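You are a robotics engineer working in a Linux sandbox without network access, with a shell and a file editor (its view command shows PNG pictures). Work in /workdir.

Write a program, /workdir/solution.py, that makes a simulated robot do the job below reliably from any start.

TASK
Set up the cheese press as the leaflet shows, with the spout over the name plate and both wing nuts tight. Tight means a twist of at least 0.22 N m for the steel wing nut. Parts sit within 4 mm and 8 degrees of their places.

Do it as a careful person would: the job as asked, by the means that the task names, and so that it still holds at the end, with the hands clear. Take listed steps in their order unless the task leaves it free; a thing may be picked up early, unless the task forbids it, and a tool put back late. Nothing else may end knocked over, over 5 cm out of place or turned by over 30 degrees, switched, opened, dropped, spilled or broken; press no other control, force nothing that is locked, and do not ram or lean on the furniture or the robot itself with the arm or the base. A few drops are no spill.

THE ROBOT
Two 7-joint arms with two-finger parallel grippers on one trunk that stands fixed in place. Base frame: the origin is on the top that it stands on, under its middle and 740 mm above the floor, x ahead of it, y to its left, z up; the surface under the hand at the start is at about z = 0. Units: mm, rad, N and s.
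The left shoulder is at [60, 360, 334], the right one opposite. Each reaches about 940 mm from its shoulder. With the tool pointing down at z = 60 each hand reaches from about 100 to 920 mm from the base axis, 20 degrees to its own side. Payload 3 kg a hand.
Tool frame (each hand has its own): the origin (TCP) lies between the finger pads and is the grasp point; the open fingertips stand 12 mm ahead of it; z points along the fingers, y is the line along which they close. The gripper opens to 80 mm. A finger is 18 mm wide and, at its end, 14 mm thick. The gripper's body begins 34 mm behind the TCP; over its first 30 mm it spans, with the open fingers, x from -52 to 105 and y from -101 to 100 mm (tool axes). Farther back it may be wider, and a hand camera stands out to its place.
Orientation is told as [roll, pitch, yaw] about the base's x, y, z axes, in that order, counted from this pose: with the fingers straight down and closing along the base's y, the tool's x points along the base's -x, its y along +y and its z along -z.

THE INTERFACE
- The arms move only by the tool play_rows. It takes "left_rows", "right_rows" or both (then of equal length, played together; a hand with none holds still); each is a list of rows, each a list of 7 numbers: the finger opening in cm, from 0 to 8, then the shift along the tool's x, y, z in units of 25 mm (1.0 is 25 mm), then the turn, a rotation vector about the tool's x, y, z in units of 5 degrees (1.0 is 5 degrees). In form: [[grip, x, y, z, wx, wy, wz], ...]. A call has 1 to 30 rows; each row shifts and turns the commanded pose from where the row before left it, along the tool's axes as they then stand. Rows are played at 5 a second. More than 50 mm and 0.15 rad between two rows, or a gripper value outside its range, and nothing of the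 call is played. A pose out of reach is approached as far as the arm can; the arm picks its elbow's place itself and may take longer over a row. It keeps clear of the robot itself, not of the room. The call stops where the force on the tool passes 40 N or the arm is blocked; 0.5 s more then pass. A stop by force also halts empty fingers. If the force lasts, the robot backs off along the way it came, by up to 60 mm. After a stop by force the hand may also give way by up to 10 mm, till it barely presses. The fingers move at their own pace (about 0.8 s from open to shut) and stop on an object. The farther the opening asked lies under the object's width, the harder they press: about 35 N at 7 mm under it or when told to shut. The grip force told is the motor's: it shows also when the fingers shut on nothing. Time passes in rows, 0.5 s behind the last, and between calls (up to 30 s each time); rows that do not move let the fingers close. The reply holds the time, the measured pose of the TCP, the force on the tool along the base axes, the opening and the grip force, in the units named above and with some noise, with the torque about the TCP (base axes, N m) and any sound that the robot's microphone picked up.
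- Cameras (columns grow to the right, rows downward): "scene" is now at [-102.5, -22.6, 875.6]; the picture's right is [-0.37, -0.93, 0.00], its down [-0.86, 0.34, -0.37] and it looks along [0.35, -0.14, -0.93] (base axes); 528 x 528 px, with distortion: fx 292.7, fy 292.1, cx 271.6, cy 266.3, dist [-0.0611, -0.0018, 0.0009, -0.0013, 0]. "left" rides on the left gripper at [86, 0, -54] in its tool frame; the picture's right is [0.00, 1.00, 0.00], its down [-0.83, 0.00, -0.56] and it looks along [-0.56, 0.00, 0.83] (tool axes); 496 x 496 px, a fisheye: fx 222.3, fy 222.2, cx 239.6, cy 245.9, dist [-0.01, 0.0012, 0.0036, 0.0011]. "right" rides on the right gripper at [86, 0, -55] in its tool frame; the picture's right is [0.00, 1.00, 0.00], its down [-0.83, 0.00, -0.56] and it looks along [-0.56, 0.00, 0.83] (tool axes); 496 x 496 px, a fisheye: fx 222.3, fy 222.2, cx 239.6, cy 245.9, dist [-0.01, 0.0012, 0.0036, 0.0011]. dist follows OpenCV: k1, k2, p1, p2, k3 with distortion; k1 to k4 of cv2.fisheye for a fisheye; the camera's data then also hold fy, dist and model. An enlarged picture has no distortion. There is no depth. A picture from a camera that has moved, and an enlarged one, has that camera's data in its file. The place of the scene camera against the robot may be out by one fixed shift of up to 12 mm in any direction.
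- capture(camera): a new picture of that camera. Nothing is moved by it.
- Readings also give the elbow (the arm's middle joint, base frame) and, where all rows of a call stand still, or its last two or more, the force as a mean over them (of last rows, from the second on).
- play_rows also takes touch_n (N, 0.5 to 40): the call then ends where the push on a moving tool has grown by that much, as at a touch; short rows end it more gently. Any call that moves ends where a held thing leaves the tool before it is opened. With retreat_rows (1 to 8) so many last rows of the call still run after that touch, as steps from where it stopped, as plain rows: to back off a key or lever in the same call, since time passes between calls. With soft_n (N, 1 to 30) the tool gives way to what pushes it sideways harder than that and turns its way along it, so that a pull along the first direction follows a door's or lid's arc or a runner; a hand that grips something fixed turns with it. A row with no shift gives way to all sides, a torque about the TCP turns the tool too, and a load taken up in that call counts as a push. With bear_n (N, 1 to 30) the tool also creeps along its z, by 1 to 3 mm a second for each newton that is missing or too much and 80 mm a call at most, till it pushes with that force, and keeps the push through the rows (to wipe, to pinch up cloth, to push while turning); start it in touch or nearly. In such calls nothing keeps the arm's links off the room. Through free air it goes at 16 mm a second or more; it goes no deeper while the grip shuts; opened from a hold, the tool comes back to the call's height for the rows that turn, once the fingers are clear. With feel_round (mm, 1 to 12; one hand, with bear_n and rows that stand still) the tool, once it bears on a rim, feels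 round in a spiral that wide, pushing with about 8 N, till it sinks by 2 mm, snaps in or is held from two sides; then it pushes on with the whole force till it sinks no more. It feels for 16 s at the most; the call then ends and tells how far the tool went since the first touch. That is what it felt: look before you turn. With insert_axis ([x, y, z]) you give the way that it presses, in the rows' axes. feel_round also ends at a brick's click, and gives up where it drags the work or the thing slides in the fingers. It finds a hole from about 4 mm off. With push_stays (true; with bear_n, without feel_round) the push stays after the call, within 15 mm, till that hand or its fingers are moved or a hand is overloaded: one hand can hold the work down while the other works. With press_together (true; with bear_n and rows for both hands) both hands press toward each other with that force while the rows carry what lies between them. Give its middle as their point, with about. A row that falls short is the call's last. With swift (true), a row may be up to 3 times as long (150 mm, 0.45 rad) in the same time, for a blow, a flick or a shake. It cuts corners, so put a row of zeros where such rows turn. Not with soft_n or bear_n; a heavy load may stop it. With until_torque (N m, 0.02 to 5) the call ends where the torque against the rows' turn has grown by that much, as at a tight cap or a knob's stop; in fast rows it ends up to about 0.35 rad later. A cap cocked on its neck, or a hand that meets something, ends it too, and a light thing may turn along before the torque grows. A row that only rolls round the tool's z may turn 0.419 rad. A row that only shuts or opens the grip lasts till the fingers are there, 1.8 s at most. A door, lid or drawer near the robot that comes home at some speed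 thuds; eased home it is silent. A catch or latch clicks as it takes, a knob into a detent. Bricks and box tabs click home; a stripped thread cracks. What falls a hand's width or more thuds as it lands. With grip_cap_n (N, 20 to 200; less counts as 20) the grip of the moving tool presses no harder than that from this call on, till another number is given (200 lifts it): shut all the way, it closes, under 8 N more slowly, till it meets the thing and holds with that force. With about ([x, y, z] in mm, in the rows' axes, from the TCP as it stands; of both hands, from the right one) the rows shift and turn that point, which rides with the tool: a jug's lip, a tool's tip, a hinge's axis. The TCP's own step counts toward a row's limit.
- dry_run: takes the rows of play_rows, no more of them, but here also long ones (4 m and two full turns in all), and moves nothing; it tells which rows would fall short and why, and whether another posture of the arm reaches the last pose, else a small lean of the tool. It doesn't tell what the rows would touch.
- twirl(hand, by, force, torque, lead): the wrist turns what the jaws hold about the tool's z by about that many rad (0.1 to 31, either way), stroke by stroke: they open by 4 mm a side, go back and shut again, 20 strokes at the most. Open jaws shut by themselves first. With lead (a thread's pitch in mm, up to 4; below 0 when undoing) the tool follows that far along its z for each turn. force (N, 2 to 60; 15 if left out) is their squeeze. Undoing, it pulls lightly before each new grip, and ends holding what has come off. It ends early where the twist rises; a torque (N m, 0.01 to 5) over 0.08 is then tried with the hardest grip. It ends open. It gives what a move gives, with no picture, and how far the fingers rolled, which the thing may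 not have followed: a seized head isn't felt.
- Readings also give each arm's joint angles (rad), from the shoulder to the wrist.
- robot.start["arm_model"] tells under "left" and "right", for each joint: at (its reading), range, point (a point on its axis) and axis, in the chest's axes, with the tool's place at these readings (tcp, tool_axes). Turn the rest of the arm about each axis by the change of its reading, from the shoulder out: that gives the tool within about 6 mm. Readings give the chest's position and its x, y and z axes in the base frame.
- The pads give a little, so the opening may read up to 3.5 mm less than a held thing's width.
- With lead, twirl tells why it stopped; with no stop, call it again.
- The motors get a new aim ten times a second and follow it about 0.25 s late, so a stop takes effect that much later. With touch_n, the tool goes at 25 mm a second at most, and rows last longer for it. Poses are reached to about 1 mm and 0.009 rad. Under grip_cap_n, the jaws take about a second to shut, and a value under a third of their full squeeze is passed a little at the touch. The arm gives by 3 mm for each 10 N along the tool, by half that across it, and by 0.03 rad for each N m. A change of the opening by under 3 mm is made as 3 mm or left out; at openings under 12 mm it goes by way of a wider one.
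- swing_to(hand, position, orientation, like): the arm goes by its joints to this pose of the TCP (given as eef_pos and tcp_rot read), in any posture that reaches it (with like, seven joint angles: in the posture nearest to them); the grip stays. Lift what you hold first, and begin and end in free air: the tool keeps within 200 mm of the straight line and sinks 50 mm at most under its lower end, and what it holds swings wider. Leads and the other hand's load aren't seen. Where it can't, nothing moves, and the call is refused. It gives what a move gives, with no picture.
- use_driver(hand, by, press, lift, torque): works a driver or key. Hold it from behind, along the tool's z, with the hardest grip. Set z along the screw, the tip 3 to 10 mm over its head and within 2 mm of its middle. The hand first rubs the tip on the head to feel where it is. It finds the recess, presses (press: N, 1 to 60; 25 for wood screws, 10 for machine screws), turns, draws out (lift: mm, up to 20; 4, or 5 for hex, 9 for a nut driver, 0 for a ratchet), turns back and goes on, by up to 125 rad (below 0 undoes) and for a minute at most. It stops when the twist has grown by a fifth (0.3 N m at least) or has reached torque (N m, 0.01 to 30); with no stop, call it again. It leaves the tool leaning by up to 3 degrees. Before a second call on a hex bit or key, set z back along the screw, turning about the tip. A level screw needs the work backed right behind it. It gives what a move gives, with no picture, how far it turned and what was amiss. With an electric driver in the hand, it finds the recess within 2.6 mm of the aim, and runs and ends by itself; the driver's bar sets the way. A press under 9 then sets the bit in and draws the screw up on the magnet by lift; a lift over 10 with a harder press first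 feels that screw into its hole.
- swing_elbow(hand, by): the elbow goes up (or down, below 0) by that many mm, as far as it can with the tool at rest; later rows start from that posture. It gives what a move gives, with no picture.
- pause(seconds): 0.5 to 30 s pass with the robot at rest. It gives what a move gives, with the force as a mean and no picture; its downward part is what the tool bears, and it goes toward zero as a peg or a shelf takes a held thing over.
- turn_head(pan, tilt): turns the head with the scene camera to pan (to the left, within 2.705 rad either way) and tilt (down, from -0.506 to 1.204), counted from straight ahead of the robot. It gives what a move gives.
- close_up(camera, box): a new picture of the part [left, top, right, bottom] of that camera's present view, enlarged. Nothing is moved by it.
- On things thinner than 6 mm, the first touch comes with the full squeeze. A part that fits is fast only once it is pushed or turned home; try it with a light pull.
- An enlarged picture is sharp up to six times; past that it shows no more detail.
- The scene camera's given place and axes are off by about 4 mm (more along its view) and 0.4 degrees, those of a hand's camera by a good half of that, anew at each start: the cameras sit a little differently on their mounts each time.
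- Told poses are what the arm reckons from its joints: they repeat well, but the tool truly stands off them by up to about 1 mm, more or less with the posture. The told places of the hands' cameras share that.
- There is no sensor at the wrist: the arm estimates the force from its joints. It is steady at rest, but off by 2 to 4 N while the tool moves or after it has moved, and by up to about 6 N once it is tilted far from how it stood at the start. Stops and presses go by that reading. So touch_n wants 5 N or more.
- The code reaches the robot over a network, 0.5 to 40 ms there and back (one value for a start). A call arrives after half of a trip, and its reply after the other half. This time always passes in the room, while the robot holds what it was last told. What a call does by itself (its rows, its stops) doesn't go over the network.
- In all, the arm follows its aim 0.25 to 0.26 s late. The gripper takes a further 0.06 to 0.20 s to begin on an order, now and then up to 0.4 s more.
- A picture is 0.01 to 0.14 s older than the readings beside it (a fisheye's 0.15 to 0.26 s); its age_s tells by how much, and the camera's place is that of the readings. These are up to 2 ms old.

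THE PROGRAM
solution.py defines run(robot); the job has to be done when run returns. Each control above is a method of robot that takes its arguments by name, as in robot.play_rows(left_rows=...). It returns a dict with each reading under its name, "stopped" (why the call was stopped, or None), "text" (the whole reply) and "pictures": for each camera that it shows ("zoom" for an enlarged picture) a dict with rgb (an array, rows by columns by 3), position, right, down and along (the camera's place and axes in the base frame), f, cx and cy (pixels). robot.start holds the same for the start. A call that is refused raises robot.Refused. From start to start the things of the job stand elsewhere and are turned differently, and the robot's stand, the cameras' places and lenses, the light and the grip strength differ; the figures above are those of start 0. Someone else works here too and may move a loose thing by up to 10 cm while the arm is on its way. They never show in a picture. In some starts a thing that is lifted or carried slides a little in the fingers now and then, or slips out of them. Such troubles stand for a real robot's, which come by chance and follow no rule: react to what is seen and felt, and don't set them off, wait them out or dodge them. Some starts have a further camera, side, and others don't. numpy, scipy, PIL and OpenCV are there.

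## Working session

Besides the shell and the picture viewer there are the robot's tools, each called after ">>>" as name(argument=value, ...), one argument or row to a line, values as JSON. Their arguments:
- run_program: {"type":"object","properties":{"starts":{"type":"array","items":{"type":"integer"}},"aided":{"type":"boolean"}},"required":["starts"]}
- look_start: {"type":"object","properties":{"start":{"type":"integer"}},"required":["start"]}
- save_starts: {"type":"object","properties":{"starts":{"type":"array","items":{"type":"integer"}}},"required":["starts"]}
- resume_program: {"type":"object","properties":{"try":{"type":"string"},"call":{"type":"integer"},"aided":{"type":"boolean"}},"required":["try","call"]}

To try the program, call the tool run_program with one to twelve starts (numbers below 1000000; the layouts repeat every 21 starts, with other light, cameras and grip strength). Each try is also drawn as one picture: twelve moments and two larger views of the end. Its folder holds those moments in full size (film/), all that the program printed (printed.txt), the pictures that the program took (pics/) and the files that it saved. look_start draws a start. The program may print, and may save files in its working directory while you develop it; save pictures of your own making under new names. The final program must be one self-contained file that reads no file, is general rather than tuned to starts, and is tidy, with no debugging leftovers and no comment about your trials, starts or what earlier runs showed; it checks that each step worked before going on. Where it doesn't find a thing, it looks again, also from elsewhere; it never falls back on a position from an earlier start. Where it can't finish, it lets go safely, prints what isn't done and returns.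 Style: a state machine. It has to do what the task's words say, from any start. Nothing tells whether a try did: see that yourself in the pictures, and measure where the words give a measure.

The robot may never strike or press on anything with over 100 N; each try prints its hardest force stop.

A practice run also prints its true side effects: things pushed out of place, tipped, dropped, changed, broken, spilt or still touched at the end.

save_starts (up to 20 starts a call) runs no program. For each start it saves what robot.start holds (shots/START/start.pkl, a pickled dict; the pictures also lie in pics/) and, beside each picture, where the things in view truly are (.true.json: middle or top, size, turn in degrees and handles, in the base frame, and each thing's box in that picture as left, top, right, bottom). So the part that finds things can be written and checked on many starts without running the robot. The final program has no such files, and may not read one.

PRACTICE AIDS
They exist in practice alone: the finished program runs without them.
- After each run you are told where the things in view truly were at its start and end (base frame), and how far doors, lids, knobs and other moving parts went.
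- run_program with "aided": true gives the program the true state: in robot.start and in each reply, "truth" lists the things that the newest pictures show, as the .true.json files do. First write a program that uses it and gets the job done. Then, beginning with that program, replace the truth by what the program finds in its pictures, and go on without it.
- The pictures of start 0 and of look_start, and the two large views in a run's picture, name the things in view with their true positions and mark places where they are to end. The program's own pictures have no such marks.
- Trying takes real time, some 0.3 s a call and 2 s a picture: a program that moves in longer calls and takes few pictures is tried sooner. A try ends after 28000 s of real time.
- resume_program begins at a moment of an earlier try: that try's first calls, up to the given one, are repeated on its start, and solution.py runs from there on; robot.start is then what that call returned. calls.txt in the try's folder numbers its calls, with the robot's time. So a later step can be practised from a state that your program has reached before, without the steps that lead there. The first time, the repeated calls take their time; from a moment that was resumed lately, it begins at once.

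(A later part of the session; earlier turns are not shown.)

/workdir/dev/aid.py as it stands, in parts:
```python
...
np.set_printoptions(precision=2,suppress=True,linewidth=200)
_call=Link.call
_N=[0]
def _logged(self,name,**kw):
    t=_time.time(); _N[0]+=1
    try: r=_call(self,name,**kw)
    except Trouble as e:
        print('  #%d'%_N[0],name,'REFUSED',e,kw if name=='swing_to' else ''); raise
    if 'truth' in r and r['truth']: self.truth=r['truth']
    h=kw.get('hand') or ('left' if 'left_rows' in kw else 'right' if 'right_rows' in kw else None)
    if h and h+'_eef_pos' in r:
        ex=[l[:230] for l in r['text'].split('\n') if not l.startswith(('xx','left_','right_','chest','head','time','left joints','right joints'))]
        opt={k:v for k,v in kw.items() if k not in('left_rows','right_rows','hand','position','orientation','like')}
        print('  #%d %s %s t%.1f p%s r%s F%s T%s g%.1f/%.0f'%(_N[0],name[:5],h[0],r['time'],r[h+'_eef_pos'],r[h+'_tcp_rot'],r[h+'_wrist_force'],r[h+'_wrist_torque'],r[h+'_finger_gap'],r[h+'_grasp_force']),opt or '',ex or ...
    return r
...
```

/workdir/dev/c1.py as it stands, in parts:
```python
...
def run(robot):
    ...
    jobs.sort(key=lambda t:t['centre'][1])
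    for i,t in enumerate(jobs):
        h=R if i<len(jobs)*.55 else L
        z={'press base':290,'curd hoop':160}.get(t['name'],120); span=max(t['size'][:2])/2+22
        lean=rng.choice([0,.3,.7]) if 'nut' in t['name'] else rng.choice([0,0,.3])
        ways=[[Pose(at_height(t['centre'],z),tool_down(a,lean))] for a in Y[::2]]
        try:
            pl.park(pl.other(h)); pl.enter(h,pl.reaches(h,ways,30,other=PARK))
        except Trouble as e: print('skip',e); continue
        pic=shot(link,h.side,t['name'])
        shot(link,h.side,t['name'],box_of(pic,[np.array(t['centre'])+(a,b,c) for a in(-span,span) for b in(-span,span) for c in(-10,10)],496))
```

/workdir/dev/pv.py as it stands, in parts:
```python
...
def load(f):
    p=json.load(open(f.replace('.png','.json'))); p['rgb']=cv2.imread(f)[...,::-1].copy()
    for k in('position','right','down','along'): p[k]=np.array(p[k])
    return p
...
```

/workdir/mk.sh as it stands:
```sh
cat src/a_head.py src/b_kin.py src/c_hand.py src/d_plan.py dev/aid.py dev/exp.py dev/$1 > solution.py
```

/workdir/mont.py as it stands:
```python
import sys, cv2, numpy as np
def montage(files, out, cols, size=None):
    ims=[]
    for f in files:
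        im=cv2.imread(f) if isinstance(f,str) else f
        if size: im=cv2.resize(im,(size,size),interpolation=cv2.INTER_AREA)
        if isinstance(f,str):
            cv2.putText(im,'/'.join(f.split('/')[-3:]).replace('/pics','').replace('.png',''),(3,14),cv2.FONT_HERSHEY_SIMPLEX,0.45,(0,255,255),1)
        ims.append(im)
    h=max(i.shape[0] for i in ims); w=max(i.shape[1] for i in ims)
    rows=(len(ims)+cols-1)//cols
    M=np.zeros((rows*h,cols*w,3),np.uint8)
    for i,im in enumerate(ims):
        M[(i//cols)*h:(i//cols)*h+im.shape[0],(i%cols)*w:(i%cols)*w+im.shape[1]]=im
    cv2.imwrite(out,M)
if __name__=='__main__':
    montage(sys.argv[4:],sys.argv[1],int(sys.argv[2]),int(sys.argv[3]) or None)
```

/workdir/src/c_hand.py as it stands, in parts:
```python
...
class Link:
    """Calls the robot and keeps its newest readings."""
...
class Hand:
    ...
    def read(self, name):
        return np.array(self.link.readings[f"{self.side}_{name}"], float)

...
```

```bash
cd /workdir; ls runs/028*/ runs/028*/pics | head -120 | tr '\n' ' '; grep -h -E "skip|REFUSED|Trace|Error" runs/02[89]*/printed.txt runs/03*/printed.txt | cut -c1-250
```

```text
runs/028_start22/: calls.txt film film.png pics printed.txt rec.pkl solution.py  runs/028_start22/pics: 000_left.json 000_left.png 000_right.json 000_right.png 000_scene.json 000_scene.png 006_left.json 006_left.png 007_zoom.json 007_zoom.png 008_zoom.json 008_zoom.png 009_zoom.json 009_zoom.png 010_zoom.json 010_zoom.png 011_zoom.json 011_zoom.png 012_zoom.json 012_zoom.png 013_zoom.json 013_zoom.png 015_zoom.json 015_zoom.png 016_right.json 016_right.png 017_zoom.json 017_zoom.png 018_zoom.json 018_zoom.png 019_zoom.json 019_zoom.png 020_zoom.json 020_zoom.png 021_zoom.json 021_zoom.png 022_zoom.json 022_zoom.png 023_zoom.json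 023_zoom.png 025_zoom.json 025_zoom.png 026_scene.json 026_scene.png 027_zoom.json 027_zoom.png 028_zoom.json 028_zoom.png 030_right.json 030_right.png 031_zoom.json 031_zoom.png 033_right.json 033_right.png 034_zoom.json 034_zoom.png 038_right.json 038_right.png 039_zoom.json 039_zoom.png 047_right.json 047_right.png 048_zoom.json 048_zoom.png 054_right.json 054_right.png 055_zoom.json 055_zoom.png 061_left.json 061_left.png 062_zoom.json 062_zoom.png 065_left.json 065_left.png 066_zoom.json 066_zoom.png 068_left.json 068_left.png 069_zoom.json 069_zoom.png  runs/028_start23/: calls.txt film film.png pics printed.txt rec.pkl solution.py  runs/028_start23/pics: 000_left.json 000_left.png 000_right.json 000_right.png 000_scene.json 000_scene.png 006_left.json 006_left.png 007_zoom.json 007_zoom.png 008_zoom.json 008_zoom.png 009_zoom.json 009_zoom.png 010_zoom.json 010_zoom.png 011_zoom.json 011_zoom.png 012_zoom.json skip the right arm cannot get there
skip the left arm cannot get there
skip the right arm cannot get there
skip the left arm cannot get there
skip the right arm cannot get there
skip the right arm cannot get there
skip the right arm cannot get there
  #42 swing_to REFUSED swing_to was refused: it found no way there; nothing moved {'hand': 'right', 'position': [214.00000000000006, -365.00000000000006, 120.0], 'orientation': [0.0, 0.30000000000000027, 1.0471975511965976], 'like': [0.21822887987696
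  #44 swing_to REFUSED swing_to was refused: it found no way there; nothing moved {'hand': 'right', 'position': [214.00000000000006, -365.00000000000006, 120.0], 'orientation': [0.0, 0.30000000000000027, 1.0471975511965976], 'like': [0.21822887987696
  #46 swing_to REFUSED swing_to was refused: it found no way there; nothing moved {'hand': 'right', 'position': [214.00000000000006, -365.00000000000006, 120.0], 'orientation': [0.0, 0.30000000000000027, 1.0471975511965976], 'like': [0.21822887987696
  #48 swing_to REFUSED swing_to was refused: it found no way there; nothing moved {'hand': 'right', 'position': [214.00000000000006, -365.00000000000006, 120.0], 'orientation': [0.0, 0.30000000000000027, 1.0471975511965976], 'like': [0.21822887987696grep: runs/03*/printed.txt: No such file or directory
```

```bash
cd /workdir; python - <<'EOF'
s=open('dev/aid.py').read()
s=s.replace("_call=Link.call","_LOG=[None]\ndef log(*a):\n    if _LOG[0] is None: _LOG[0]=open('log.txt','w')\n    print(*a,file=_LOG[0],flush=True)\n_call=Link.call")
s=s.replace("print('  #%d'%_N[0],name,'REFUSED'","log('  #%d'%_N[0],name,'REFUSED'").replace("print('  #%d %s %s t%.1f","log('  #%d %s %s t%.1f")
open('dev/aid.py','w').write(s)
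EOF
sed -i "s/except Trouble as e: print('skip',e); continue/except Trouble as e: log('skip',e); continue/" dev/c1.py; sh mk.sh c1.py
cd runs/028_start24/pics; python ../../../mont.py /workdir/pics/m1.png 5 330 $(ls *.png | sed -n 4,23p)
```

```text
(no output)
```

View /workdir/pics/m1.png

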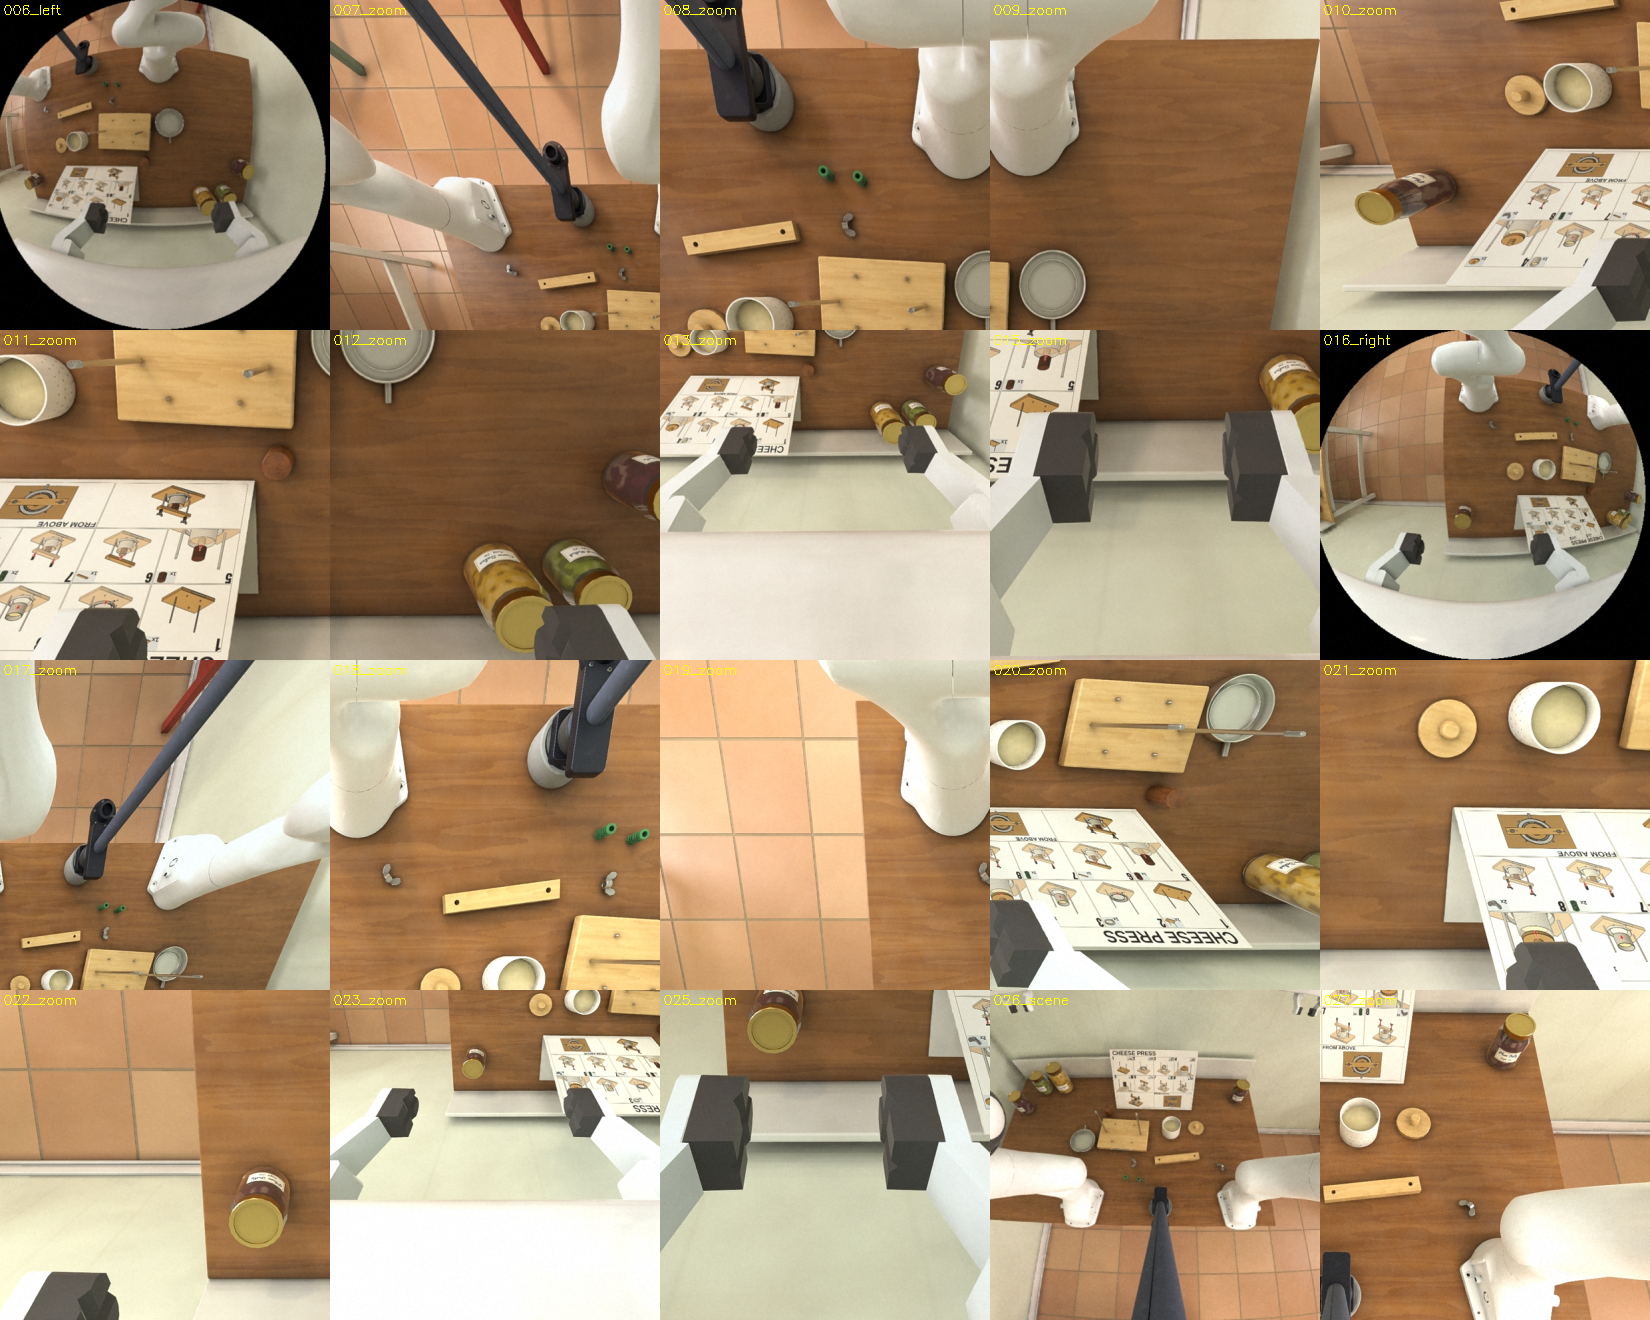

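>>> run_program(
  starts=[26,27,28,29,30,31,32,33,34,36,37,40],
  aided=true,
)

```text
start 26: the program crashed; ended at 0 s after 1 calls; force stops 0; side effects: none; picture: runs/029_start26/film.png
truly, at the start (base frame, mm): press base middle [368.0, 265.0, 110.0], turned -96.0 degrees; drip tray middle [258.0, 559.0, 10.0], turned -54.0 degrees; curd hoop middle [365.0, 10.0, 38.0], turned -85.0 degrees; follower disc middle [422.0, -153.0, 18.0], turned 99.0 degrees; pusher block middle [514.0, 464.0, 26.0], turned 154.0 degrees; press beam middle [135.0, -144.0, 11.0], turned -114.0 degrees; press spring middle [196.0, 99.0, 16.0], turned 63.0 degrees; press spring middle [235.0, 43.0, 16.0], turned -42.0 degrees; steel wing nut middle [283.0, -82.0, 9.0], turned -85.0 degrees; steel wing nut middle [83.0, 153.0, 9.0], turned 136.0 degrees; cheese press leaflet middle [613.0, 91.0, 133.0], turned -82.0 degrees; canning jar middle [620.0, -330.0, 63.0], turned -104.0 degrees; canning jar middle [690.0, 680.0, 84.0], turned -76.0 degrees
truly, at the end (base frame, mm): press base middle [368.0, 265.0, 110.0], turned -96.0 degrees; drip tray middle [258.0, 559.0, 10.0], turned -54.0 degrees; curd hoop middle [365.0, 10.0, 38.0], turned -85.0 degrees; follower disc middle [422.0, -153.0, 18.0], turned 99.0 degrees; pusher block middle [514.0, 464.0, 26.0], turned 154.0 degrees; press beam middle [135.0, -144.0, 11.0], turned -114.0 degrees; press spring middle [196.0, 99.0, 16.0], turned 63.0 degrees; press spring middle [235.0, 43.0, 16.0], turned -42.0 degrees; steel wing nut middle [283.0, -82.0, 9.0], turned -85.0 degrees; steel wing nut middle [83.0, 153.0, 9.0], turned 136.0 degrees; cheese press leaflet middle [613.0, 91.0, 133.0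], turned -82.0 degrees; canning jar middle [620.0, -330.0, 63.0], turned -104.0 degrees; canning jar middle [690.0, 680.0, 84.0], turned -76.0 degrees
Traceback (most recent call last):
  File "solution.py", line 659, in run
    link.call('play_rows',left_rows=[L.row((0,0,-s)) for s in(20,40,40,40,20)],right_rows=[R.row((0,0,-s)) for s in(20,40,40,40,20)])
    ~~~~~~~~~^^^^^^^^^^^^^^^^^^^^^^^^^^^^^^^^^^^^^^^^^^^^^^^^^^^^^^^^^^^^^^^^^^^^^^^^^^^^^^^^^^^^^^^^^^^^^^^^^^^^^^^^^^^^^^^^^^^^^^^^
  File "solution.py", line 563, in _logged
    try: r=_call(self,name,**kw)
           ~~~~~^^^^^^^^^^^^^^^^
  File "solution.py", line 274, in call
    raise Refusal(f"{name} was refused: {refusal}") from None
<run_path>.Refusal: play_rows was refused: 8.01 is not a number from 0 to 8

start 27: the program ran to its end; ended at 35 s after 53 calls; force stops 0; side effects: none; picture: runs/029_start27/film.png
truly, at the start (base frame, mm): press base middle [482.0, 424.0, 110.0], turned 103.0 degrees; drip tray middle [148.0, 556.0, 10.0], turned 18.0 degrees; curd hoop middle [372.0, 52.0, 38.0], turned -92.0 degrees; follower disc middle [446.0, -57.0, 18.0], turned -86.0 degrees; pusher block middle [451.0, 190.0, 26.0], turned 27.0 degrees; press beam middle [216.0, 6.0, 11.0], turned -108.0 degrees; press spring middle [315.0, 246.0, 16.0], turned -147.0 degrees; press spring middle [116.0, 158.0, 16.0], turned 75.0 degrees; steel wing nut middle [228.0, -246.0, 9.0], turned 65.0 degrees; steel wing nut middle [285.0, -187.0, 9.0], turned -5.0 degrees; cheese press leaflet middle [621.0, 24.0, 133.0], turned -92.0 degrees; canning jar middle [620.0, -330.0, 63.0], turned -104.0 degrees; canning jar middle [690.0, 680.0, 84.0], turned -76.0 degrees
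truly, at the end (base frame, mm): press base middle [482.0, 424.0, 110.0], turned 103.0 degrees; drip tray middle [148.0, 556.0, 10.0], turned 18.0 degrees; curd hoop middle [372.0, 52.0, 38.0], turned -92.0 degrees; follower disc middle [446.0, -57.0, 18.0], turned -86.0 degrees; pusher block middle [451.0, 190.0, 26.0], turned 27.0 degrees; press beam middle [216.0, 6.0, 11.0], turned -108.0 degrees; press spring middle [315.0, 246.0, 16.0], turned -147.0 degrees; press spring middle [116.0, 158.0, 16.0], turned 75.0 degrees; steel wing nut middle [228.0, -246.0, 9.0], turned 65.0 degrees; steel wing nut middle [285.0, -187.0, 9.0], turned -5.0 degrees; canning jar middle [690.0, 680.0, 84.0], turned -76.0 degrees

start 28: the program ran to its end; ended at 44 s after 61 calls; force stops 0; side effects: none; picture: runs/029_start28/film.png
truly, at the start (base frame, mm): press base middle [372.0, 57.0, 110.0], turned -101.0 degrees; drip tray middle [488.0, 326.0, 10.0], turned -3.0 degrees; curd hoop middle [156.0, 8.0, 38.0], turned -175.0 degrees; follower disc middle [352.0, -332.0, 18.0], turned 178.0 degrees; pusher block middle [196.0, 112.0, 26.0], turned -167.0 degrees; press beam middle [439.0, -213.0, 11.0], turned 90.0 degrees; press spring middle [68.0, -104.0, 16.0], turned 14.0 degrees; press spring middle [351.0, -233.0, 16.0], turned 72.0 degrees; steel wing nut middle [256.0, -179.0, 9.0], turned 43.0 degrees; steel wing nut middle [318.0, -180.0, 9.0], turned -104.0 degrees; cheese press leaflet middle [617.0, -192.0, 133.0], turned -87.0 degrees; canning jar middle [620.0, -530.0, 63.0], turned -104.0 degrees; canning jar middle [690.0, 480.0, 84.0], turned -76.0 degrees
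truly, at the end (base frame, mm): press base middle [372.0, 57.0, 110.0], turned -101.0 degrees; drip tray middle [488.0, 326.0, 10.0], turned -3.0 degrees; curd hoop middle [156.0, 8.0, 38.0], turned -175.0 degrees; follower disc middle [352.0, -332.0, 18.0], turned 178.0 degrees; pusher block middle [196.0, 112.0, 26.0], turned -167.0 degrees; press beam middle [439.0, -213.0, 11.0], turned 90.0 degrees; press spring middle [68.0, -104.0, 16.0], turned 14.0 degrees; press spring middle [351.0, -233.0, 16.0], turned 72.0 degrees; steel wing nut middle [256.0, -179.0, 9.0], turned 43.0 degrees; steel wing nut middle [318.0, -180.0, 9.0], turned -104.0 degrees; canning jar middle [690.0, 480.0, 84.0], turned -76.0 degrees; canning jar middle [680.0, 600.0, 63.0], turned -90.0 degrees; canning jar middle [540.0, 680.0, 63.0], turned -104.0 degrees

start 29: the program crashed; ended at 0 s after 1 calls; force stops 0; side effects: none; picture: runs/029_start29/film.png
truly, at the start (base frame, mm): press base middle [284.0, -100.0, 110.0], turned 6.0 degrees; drip tray middle [162.0, 152.0, 10.0], turned 90.0 degrees; curd hoop middle [366.0, -308.0, 38.0], turned -92.0 degrees; follower disc middle [159.0, -543.0, 18.0], turned -42.0 degrees; pusher block middle [549.0, -31.0, 26.0], turned 29.0 degrees; press beam middle [349.0, -476.0, 11.0], turned 15.0 degrees; press spring middle [209.0, -266.0, 16.0], turned -60.0 degrees; press spring middle [258.0, -346.0, 16.0], turned -101.0 degrees; steel wing nut middle [155.0, -245.0, 9.0], turned 98.0 degrees; steel wing nut middle [426.0, -592.0, 9.0], turned 131.0 degrees; cheese press leaflet middle [602.0, -322.0, 133.0], turned -82.0 degrees; canning jar middle [620.0, -730.0, 63.0], turned -104.0 degrees
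truly, at the end (base frame, mm): press base middle [284.0, -100.0, 110.0], turned 6.0 degrees; drip tray middle [162.0, 152.0, 10.0], turned 90.0 degrees; curd hoop middle [366.0, -308.0, 38.0], turned -92.0 degrees; follower disc middle [159.0, -543.0, 18.0], turned -42.0 degrees; pusher block middle [549.0, -31.0, 26.0], turned 29.0 degrees; press beam middle [349.0, -476.0, 11.0], turned 15.0 degrees; press spring middle [209.0, -266.0, 16.0], turned -60.0 degrees; press spring middle [258.0, -346.0, 16.0], turned -101.0 degrees; steel wing nut middle [155.0, -245.0, 9.0], turned 98.0 degrees; steel wing nut middle [426.0, -592.0, 9.0], turned 131.0 degrees; cheese press leaflet middle [602.0, -322.0, 133.0], turned -82.0 degrees; canning jar middle [620.0, -730.0, 63.0], turned -104.0 degrees
Traceback (most recent call last):
  File "solution.py", line 659, in run
    link.call('play_rows',left_rows=[L.row((0,0,-s)) for s in(20,40,40,40,20)],right_rows=[R.row((0,0,-s)) for s in(20,40,40,40,20)])
    ~~~~~~~~~^^^^^^^^^^^^^^^^^^^^^^^^^^^^^^^^^^^^^^^^^^^^^^^^^^^^^^^^^^^^^^^^^^^^^^^^^^^^^^^^^^^^^^^^^^^^^^^^^^^^^^^^^^^^^^^^^^^^^^^^
  File "solution.py", line 563, in _logged
    try: r=_call(self,name,**kw)
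           ~~~~~^^^^^^^^^^^^^^^^
  File "solution.py", line 274, in call
    raise Refusal(f"{name} was refused: {refusal}") from None
<run_path>.Refusal: play_rows was refused: 8.01 is not a number from 0 to 8

start 30: the program crashed; ended at 0 s after 1 calls; force stops 0; side effects: none; picture: runs/029_start30/film.png
truly, at the start (base frame, mm): press base middle [351.0, -224.0, 110.0], turned -87.0 degrees; drip tray middle [343.0, 35.0, 10.0], turned 24.0 degrees; curd hoop middle [388.0, -430.0, 38.0], turned -95.0 degrees; follower disc middle [447.0, -604.0, 18.0], turned 168.0 degrees; pusher block middle [177.0, -133.0, 26.0], turned 98.0 degrees; press beam middle [334.0, -648.0, 11.0], turned -102.0 degrees; press spring middle [214.0, -623.0, 16.0], turned -161.0 degrees; press spring middle [282.0, -486.0, 16.0], turned 19.0 degrees; steel wing nut middle [159.0, -609.0, 9.0], turned -113.0 degrees; steel wing nut middle [288.0, -407.0, 9.0], turned 42.0 degrees; cheese press leaflet middle [639.0, -465.0, 133.0], turned -83.0 degrees; canning jar middle [690.0, 180.0, 84.0], turned -76.0 degrees
truly, at the end (base frame, mm): press base middle [351.0, -224.0, 110.0], turned -87.0 degrees; drip tray middle [343.0, 35.0, 10.0], turned 24.0 degrees; curd hoop middle [388.0, -430.0, 38.0], turned -95.0 degrees; follower disc middle [447.0, -604.0, 18.0], turned 168.0 degrees; pusher block middle [177.0, -133.0, 26.0], turned 98.0 degrees; press beam middle [334.0, -648.0, 11.0], turned -102.0 degrees; press spring middle [214.0, -623.0, 16.0], turned -161.0 degrees; press spring middle [282.0, -486.0, 16.0], turned 19.0 degrees; steel wing nut middle [159.0, -609.0, 9.0], turned -113.0 degrees; steel wing nut middle [288.0, -407.0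, 9.0], turned 42.0 degrees; cheese press leaflet middle [639.0, -465.0, 133.0], turned -83.0 degrees; canning jar middle [690.0, 180.0, 84.0], turned -76.0 degrees
Traceback (most recent call last):
  File "solution.py", line 659, in run
    link.call('play_rows',left_rows=[L.row((0,0,-s)) for s in(20,40,40,40,20)],right_rows=[R.row((0,0,-s)) for s in(20,40,40,40,20)])
    ~~~~~~~~~^^^^^^^^^^^^^^^^^^^^^^^^^^^^^^^^^^^^^^^^^^^^^^^^^^^^^^^^^^^^^^^^^^^^^^^^^^^^^^^^^^^^^^^^^^^^^^^^^^^^^^^^^^^^^^^^^^^^^^^^
  File "solution.py", line 563, in _logged
    try: r=_call(self,name,**kw)
           ~~~~~^^^^^^^^^^^^^^^^
  File "solution.py", line 274, in call
    raise Refusal(f"{name} was refused: {refusal}") from None
<run_path>.Refusal: play_rows was refused: 8.01 is not a number from 0 to 8

start 31: the program ran to its end; ended at 43 s after 56 calls; force stops 0; side effects: none; picture: runs/029_start31/film.png
truly, at the start (base frame, mm): press base middle [363.0, -135.0, 110.0], turned -105.0 degrees; drip tray middle [261.0, 132.0, 10.0], turned 161.0 degrees; curd hoop middle [268.0, -392.0, 38.0], turned 84.0 degrees; follower disc middle [92.0, -172.0, 18.0], turned -51.0 degrees; pusher block middle [539.0, -24.0, 26.0], turned -177.0 degrees; press beam middle [183.0, -508.0, 11.0], turned 3.0 degrees; press spring middle [452.0, -475.0, 16.0], turned -148.0 degrees; press spring middle [108.0, -593.0, 16.0], turned -44.0 degrees; steel wing nut middle [424.0, -419.0, 9.0], turned -100.0 degrees; steel wing nut middle [281.0, -619.0, 9.0], turned -2.0 degrees; cheese press leaflet middle [631.0, -323.0, 133.0], turned -90.0 degrees; canning jar middle [690.0, 280.0, 84.0], turned -76.0 degrees
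truly, at the end (base frame, mm): press base middle [363.0, -135.0, 110.0], turned -105.0 degrees; drip tray middle [261.0, 132.0, 10.0], turned 161.0 degrees; curd hoop middle [268.0, -392.0, 38.0], turned 84.0 degrees; follower disc middle [92.0, -172.0, 18.0], turned -51.0 degrees; pusher block middle [539.0, -24.0, 26.0], turned -177.0 degrees; press beam middle [183.0, -508.0, 11.0], turned 3.0 degrees; press spring middle [452.0, -475.0, 16.0], turned -148.0 degrees; press spring middle [108.0, -593.0, 16.0], turned -44.0 degrees; steel wing nut middle [424.0, -419.0, 9.0], turned -100.0 degrees; steel wing nut middle [281.0, -619.0, 9.0], turned -2.0 degrees

start 32: the program ran to its end; ended at 35 s after 54 calls; force stops 0; side effects: none; picture: runs/029_start32/film.png
truly, at the start (base frame, mm): press base middle [198.0, -12.0, 110.0], turned 176.0 degrees; drip tray middle [286.0, 243.0, 10.0], turned -22.0 degrees; curd hoop middle [351.0, -289.0, 38.0], turned 21.0 degrees; follower disc middle [276.0, -513.0, 18.0], turned 5.0 degrees; pusher block middle [540.0, 77.0, 26.0], turned -47.0 degrees; press beam middle [484.0, -162.0, 11.0], turned -90.0 degrees; press spring middle [296.0, -423.0, 16.0], turned -54.0 degrees; press spring middle [411.0, -93.0, 16.0], turned -124.0 degrees; steel wing nut middle [178.0, -283.0, 9.0], turned -90.0 degrees; steel wing nut middle [255.0, -173.0, 9.0], turned -64.0 degrees; canning jar middle [620.0, -630.0, 63.0], turned -104.0 degrees; cheese press leaflet middle [645.0, -315.0, 133.0], turned -95.0 degrees
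truly, at the end (base frame, mm): press base middle [198.0, -12.0, 110.0], turned 176.0 degrees; drip tray middle [286.0, 243.0, 10.0], turned -22.0 degrees; curd hoop middle [351.0, -289.0, 38.0], turned 21.0 degrees; follower disc middle [276.0, -513.0, 18.0], turned 5.0 degrees; pusher block middle [540.0, 77.0, 26.0], turned -47.0 degrees; press beam middle [484.0, -162.0, 11.0], turned -90.0 degrees; press spring middle [296.0, -423.0, 16.0], turned -54.0 degrees; press spring middle [411.0, -93.0, 16.0], turned -124.0 degrees; steel wing nut middle [178.0, -283.0, 9.0], turned -90.0 degrees; steel wing nut middle [255.0, -173.0, 9.0], turned -64.0 degrees; canning jar middle [540.0, 580.0, 63.0], turned -104.0 degrees; canning jar middle [690.0, 380.0, 84.0], turned -76.0 degrees

start 33: the program ran to its end; ended at 52 s after 64 calls; force stops 0; side effects: none; picture: runs/029_start33/film.png
truly, at the start (base frame, mm): press base middle [373.0, 246.0, 110.0], turned 180.0 degrees; drip tray middle [233.0, 494.0, 10.0], turned 84.0 degrees; curd hoop middle [378.0, 29.0, 38.0], turned 162.0 degrees; follower disc middle [336.0, -136.0, 18.0], turned -7.0 degrees; pusher block middle [385.0, 441.0, 26.0], turned -124.0 degrees; press beam middle [232.0, 27.0, 11.0], turned -76.0 degrees; press spring middle [120.0, 173.0, 16.0], turned -132.0 degrees; press spring middle [187.0, -125.0, 16.0], turned -91.0 degrees; steel wing nut middle [128.0, 35.0, 9.0], turned -29.0 degrees; steel wing nut middle [451.0, -116.0, 9.0], turned 108.0 degrees; cheese press leaflet middle [623.0, 77.0, 133.0], turned -91.0 degrees; canning jar middle [690.0, 680.0, 84.0], turned -76.0 degrees
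truly, at the end (base frame, mm): press base middle [373.0, 246.0, 110.0], turned 180.0 degrees; drip tray middle [233.0, 494.0, 10.0], turned 84.0 degrees; curd hoop middle [378.0, 29.0, 38.0], turned 162.0 degrees; follower disc middle [336.0, -136.0, 18.0], turned -7.0 degrees; pusher block middle [385.0, 441.0, 26.0], turned -124.0 degrees; press beam middle [232.0, 27.0, 11.0], turned -76.0 degrees; press spring middle [120.0, 173.0, 16.0], turned -132.0 degrees; press spring middle [187.0, -125.0, 16.0], turned -91.0 degrees; steel wing nut middle [128.0, 35.0, 9.0], turned -29.0 degrees; steel wing nut middle [451.0, -116.0, 9.0], turned 108.0 degrees

start 34: the program ran to its end; ended at 31 s after 52 calls; force stops 0; side effects: none; picture: runs/029_start34/film.png
truly, at the start (base frame, mm): press base middle [286.0, -72.0, 110.0], turned 2.0 degrees; drip tray middle [274.0, 159.0, 10.0], turned -121.0 degrees; curd hoop middle [93.0, -212.0, 38.0], turned -83.0 degrees; follower disc middle [458.0, -345.0, 18.0], turned -96.0 degrees; pusher block middle [543.0, 102.0, 26.0], turned -178.0 degrees; press spring middle [448.0, -112.0, 16.0], turned 137.0 degrees; steel wing nut middle [240.0, -321.0, 9.0], turned -15.0 degrees; steel wing nut middle [340.0, -478.0, 9.0], turned 60.0 degrees; cheese press leaflet middle [633.0, -342.0, 133.0], turned -86.0 degrees; canning jar middle [690.0, 280.0, 84.0], turned -76.0 degrees; canning jar middle [620.0, -730.0, 63.0], turned -104.0 degrees
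truly, at the end (base frame, mm): press base middle [286.0, -72.0, 110.0], turned 2.0 degrees; drip tray middle [274.0, 159.0, 10.0], turned -121.0 degrees; curd hoop middle [93.0, -212.0, 38.0], turned -83.0 degrees; follower disc middle [458.0, -345.0, 18.0], turned -96.0 degrees; pusher block middle [543.0, 102.0, 26.0], turned -178.0 degrees; press beam middle [197.0, -519.0, 11.0], turned 88.0 degrees; press spring middle [448.0, -112.0, 16.0], turned 137.0 degrees; press spring middle [111.0, -460.0, 16.0], turned 96.0 degrees; steel wing nut middle [240.0, -321.0, 9.0], turned -15.0 degrees; steel wing nut middle [340.0, -478.0, 9.0], turned 60.0 degrees; canning jar middle [540.0, 480.0, 63.0], turned -104.0 degrees; canning jar middle [690.0, 280.0, 84.0], turned -76.0 degrees

start 36: the program ran to its end; ended at 50 s after 58 calls; force stops 0; side effects: none; picture: runs/029_start36/film.png
truly, at the start (base frame, mm): press base middle [387.0, 276.0, 110.0], turned 76.0 degrees; drip tray middle [435.0, 552.0, 10.0], turned 17.0 degrees; curd hoop middle [381.0, 63.0, 38.0], turned -77.0 degrees; follower disc middle [434.0, -103.0, 18.0], turned -112.0 degrees; pusher block middle [223.0, 181.0, 26.0], turned 106.0 degrees; press beam middle [247.0, 1.0, 11.0], turned -71.0 degrees; press spring middle [74.0, 204.0, 16.0], turned 110.0 degrees; press spring middle [120.0, -16.0, 16.0], turned 80.0 degrees; steel wing nut middle [84.0, 158.0, 9.0], turned -21.0 degrees; steel wing nut middle [238.0, -244.0, 9.0], turned 94.0 degrees; cheese press leaflet middle [651.0, 2.0, 133.0], turned -93.0 degrees; canning jar middle [690.0, 680.0, 84.0], turned -76.0 degrees; canning jar middle [620.0, -330.0, 63.0], turned -104.0 degrees
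truly, at the end (base frame, mm): press base middle [387.0, 276.0, 110.0], turned 76.0 degrees; drip tray middle [435.0, 552.0, 10.0], turned 17.0 degrees; curd hoop middle [381.0, 63.0, 38.0], turned -77.0 degrees; follower disc middle [434.0, -103.0, 18.0], turned -112.0 degrees; pusher block middle [223.0, 181.0, 26.0], turned 106.0 degrees; press beam middle [247.0, 1.0, 11.0], turned -71.0 degrees; press spring middle [74.0, 204.0, 16.0], turned 110.0 degrees; press spring middle [120.0, -16.0, 16.0], turned 80.0 degrees; steel wing nut middle [84.0, 158.0, 9.0], turned -21.0 degrees; steel wing nut middle [238.0, -244.0, 9.0], turned 94.0 degrees; cheese press leaflet middle [651.0, 2.0, 133.0], turned -93.0 degrees

start 37: the program ran to its end; ended at 42 s after 60 calls; force stops 0; side effects: none; picture: runs/029_start37/film.png
truly, at the start (base frame, mm): press base middle [350.0, 180.0, 110.0], turned 22.0 degrees; drip tray middle [253.0, 460.0, 10.0], turned -52.0 degrees; curd hoop middle [390.0, -74.0, 38.0], turned -2.0 degrees; follower disc middle [189.0, -82.0, 18.0], turned -176.0 degrees; pusher block middle [420.0, 395.0, 26.0], turned 79.0 degrees; press beam middle [203.0, -326.0, 11.0], turned -61.0 degrees; press spring middle [296.0, 23.0, 16.0], turned 32.0 degrees; press spring middle [221.0, 4.0, 16.0], turned -97.0 degrees; steel wing nut middle [316.0, -167.0, 9.0], turned -18.0 degrees; steel wing nut middle [479.0, -140.0, 9.0], turned 90.0 degrees; cheese press leaflet middle [638.0, 6.0, 133.0], turned -94.0 degrees; canning jar middle [690.0, 580.0, 84.0], turned -76.0 degrees; canning jar middle [620.0, -430.0, 63.0], turned -104.0 degrees; canning jar middle [680.0, 700.0, 63.0], turned -90.0 degrees
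truly, at the end (base frame, mm): press base middle [350.0, 180.0, 110.0], turned 22.0 degrees; drip tray middle [253.0, 460.0, 10.0], turned -52.0 degrees; curd hoop middle [390.0, -74.0, 38.0], turned -2.0 degrees; follower disc middle [189.0, -82.0, 18.0], turned -176.0 degrees; pusher block middle [420.0, 395.0, 26.0], turned 79.0 degrees; press beam middle [203.0, -326.0, 11.0], turned -61.0 degrees; press spring middle [296.0, 23.0, 16.0], turned 32.0 degrees; press spring middle [221.0, 4.0, 16.0], turned -97.0 degrees; steel wing nut middle [316.0, -167.0, 9.0], turned -18.0 degrees; steel wing nut middle [479.0, -140.0, 9.0], turned 90.0 degrees; canning jar middle [540.0, 780.0, 63.0], turned -104.0 degrees

start 40: the program ran to its end; ended at 54 s after 70 calls; force stops 0; side effects: none; picture: runs/029_start40/film.png
truly, at the start (base frame, mm): press base middle [219.0, 22.0, 110.0], turned 17.0 degrees; drip tray middle [432.0, 278.0, 10.0], turned -146.0 degrees; curd hoop middle [385.0, -202.0, 38.0], turned -166.0 degrees; follower disc middle [98.0, -191.0, 18.0], turned -43.0 degrees; pusher block middle [442.0, -1.0, 26.0], turned 99.0 degrees; press beam middle [256.0, -300.0, 11.0], turned -99.0 degrees; press spring middle [328.0, -343.0, 16.0], turned 100.0 degrees; press spring middle [484.0, -297.0, 16.0], turned 86.0 degrees; steel wing nut middle [480.0, -169.0, 9.0], turned 6.0 degrees; steel wing nut middle [334.0, -458.0, 9.0], turned -145.0 degrees; cheese press leaflet middle [621.0, -299.0, 133.0], turned -91.0 degrees; canning jar middle [620.0, -630.0, 63.0], turned -104.0 degrees
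truly, at the end (base frame, mm): press base middle [219.0, 22.0, 110.0], turned 17.0 degrees; drip tray middle [432.0, 278.0, 10.0], turned -146.0 degrees; curd hoop middle [385.0, -202.0, 38.0], turned -166.0 degrees; follower disc middle [98.0, -191.0, 18.0], turned -43.0 degrees; pusher block middle [442.0, -1.0, 26.0], turned 99.0 degrees; press beam middle [256.0, -300.0, 11.0], turned -99.0 degrees; press spring middle [328.0, -343.0, 16.0], turned 100.0 degrees; press spring middle [484.0, -297.0, 16.0], turned 86.0 degrees; steel wing nut middle [480.0, -169.0, 9.0], turned 6.0 degrees; steel wing nut middle [334.0, -458.0, 9.0], turned -145.0 degrees; canning jar middle [690.0, 380.0, 84.0], turned -76.0 degrees; canning jar middle [540.0, 580.0, 63.0], turned -104.0 degrees; canning jar middle [680.0, 500.0, 63.0], turned -90.0 degrees
```

```bash
cd /workdir; cat > dev/data.py <<'EOF'
import glob,pickle,json,cv2,numpy as np
def loadpic(f):
    p=json.load(open(f.replace('.png','.json'))); p['rgb']=cv2.imread(f)[...,::-1].copy(); p['file']=f
    for k in('position','right','down','along'): p[k]=np.array(p[k])
    return p
def records(d):
    R=pickle.load(open(d+'/rec.pkl','rb')); F=[f for f in sorted(glob.glob(d+'/pics/*.png'),key=lambda f:int(f.split('/')[-1].split('_')[0])) if '/000_' not in f]
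    assert len(F)>=len(R),(d,len(F),len(R))
    for r,f in zip(R,F): r['file']=f
    return R
def all_truth(R):
    S={}
    for r in R:
        for t in r['truth'] or []:
            if not any(u['name']==t['name'] and np.linalg.norm(np.subtract(u['centre'],t['centre']))<4 for u in S.values()): S[len(S)]=t
    return list(S.values())
SURVEYS=sorted(glob.glob('/workdir/runs/02[89]_start*'))
EOF
python - <<'EOF'
import sys; sys.path[:0]=['/workdir','/workdir/dev']
from data import *; from mont import montage
F={}
for d in SURVEYS:
    R=records(d); print(d[-7:],len(R),len(all_truth(R)),end='; ')
    for r in R:
        if r['zoom']: F.setdefault(r['tag'],[]).append(r['file'])
print({k:len(v) for k,v in F.items()})
montage(F['steel wing nut'][:24],'pics/m1.png',6,270)
montage(F['pusher block'][:12]+F['press spring'][:12],'pics/m2.png',6,270)
EOF
```

```text
start22 37 12; start23 37 15; start24 37 15; start25 39 14; Traceback (most recent call last):
  File "<stdin>", line 5, in <module>
  File "/workdir/dev/data.py", line 7, in records
    R=pickle.load(open(d+'/rec.pkl','rb')); F=[f for f in sorted(glob.glob(d+'/pics/*.png'),key=lambda f:int(f.split('/')[-1].split('_')[0])) if '/000_' not in f]
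                  ~~~~^^^^^^^^^^^^^^^^^^^
FileNotFoundError: [Errno 2] No such file or directory: '/workdir/runs/029_start26/rec.pkl'
```

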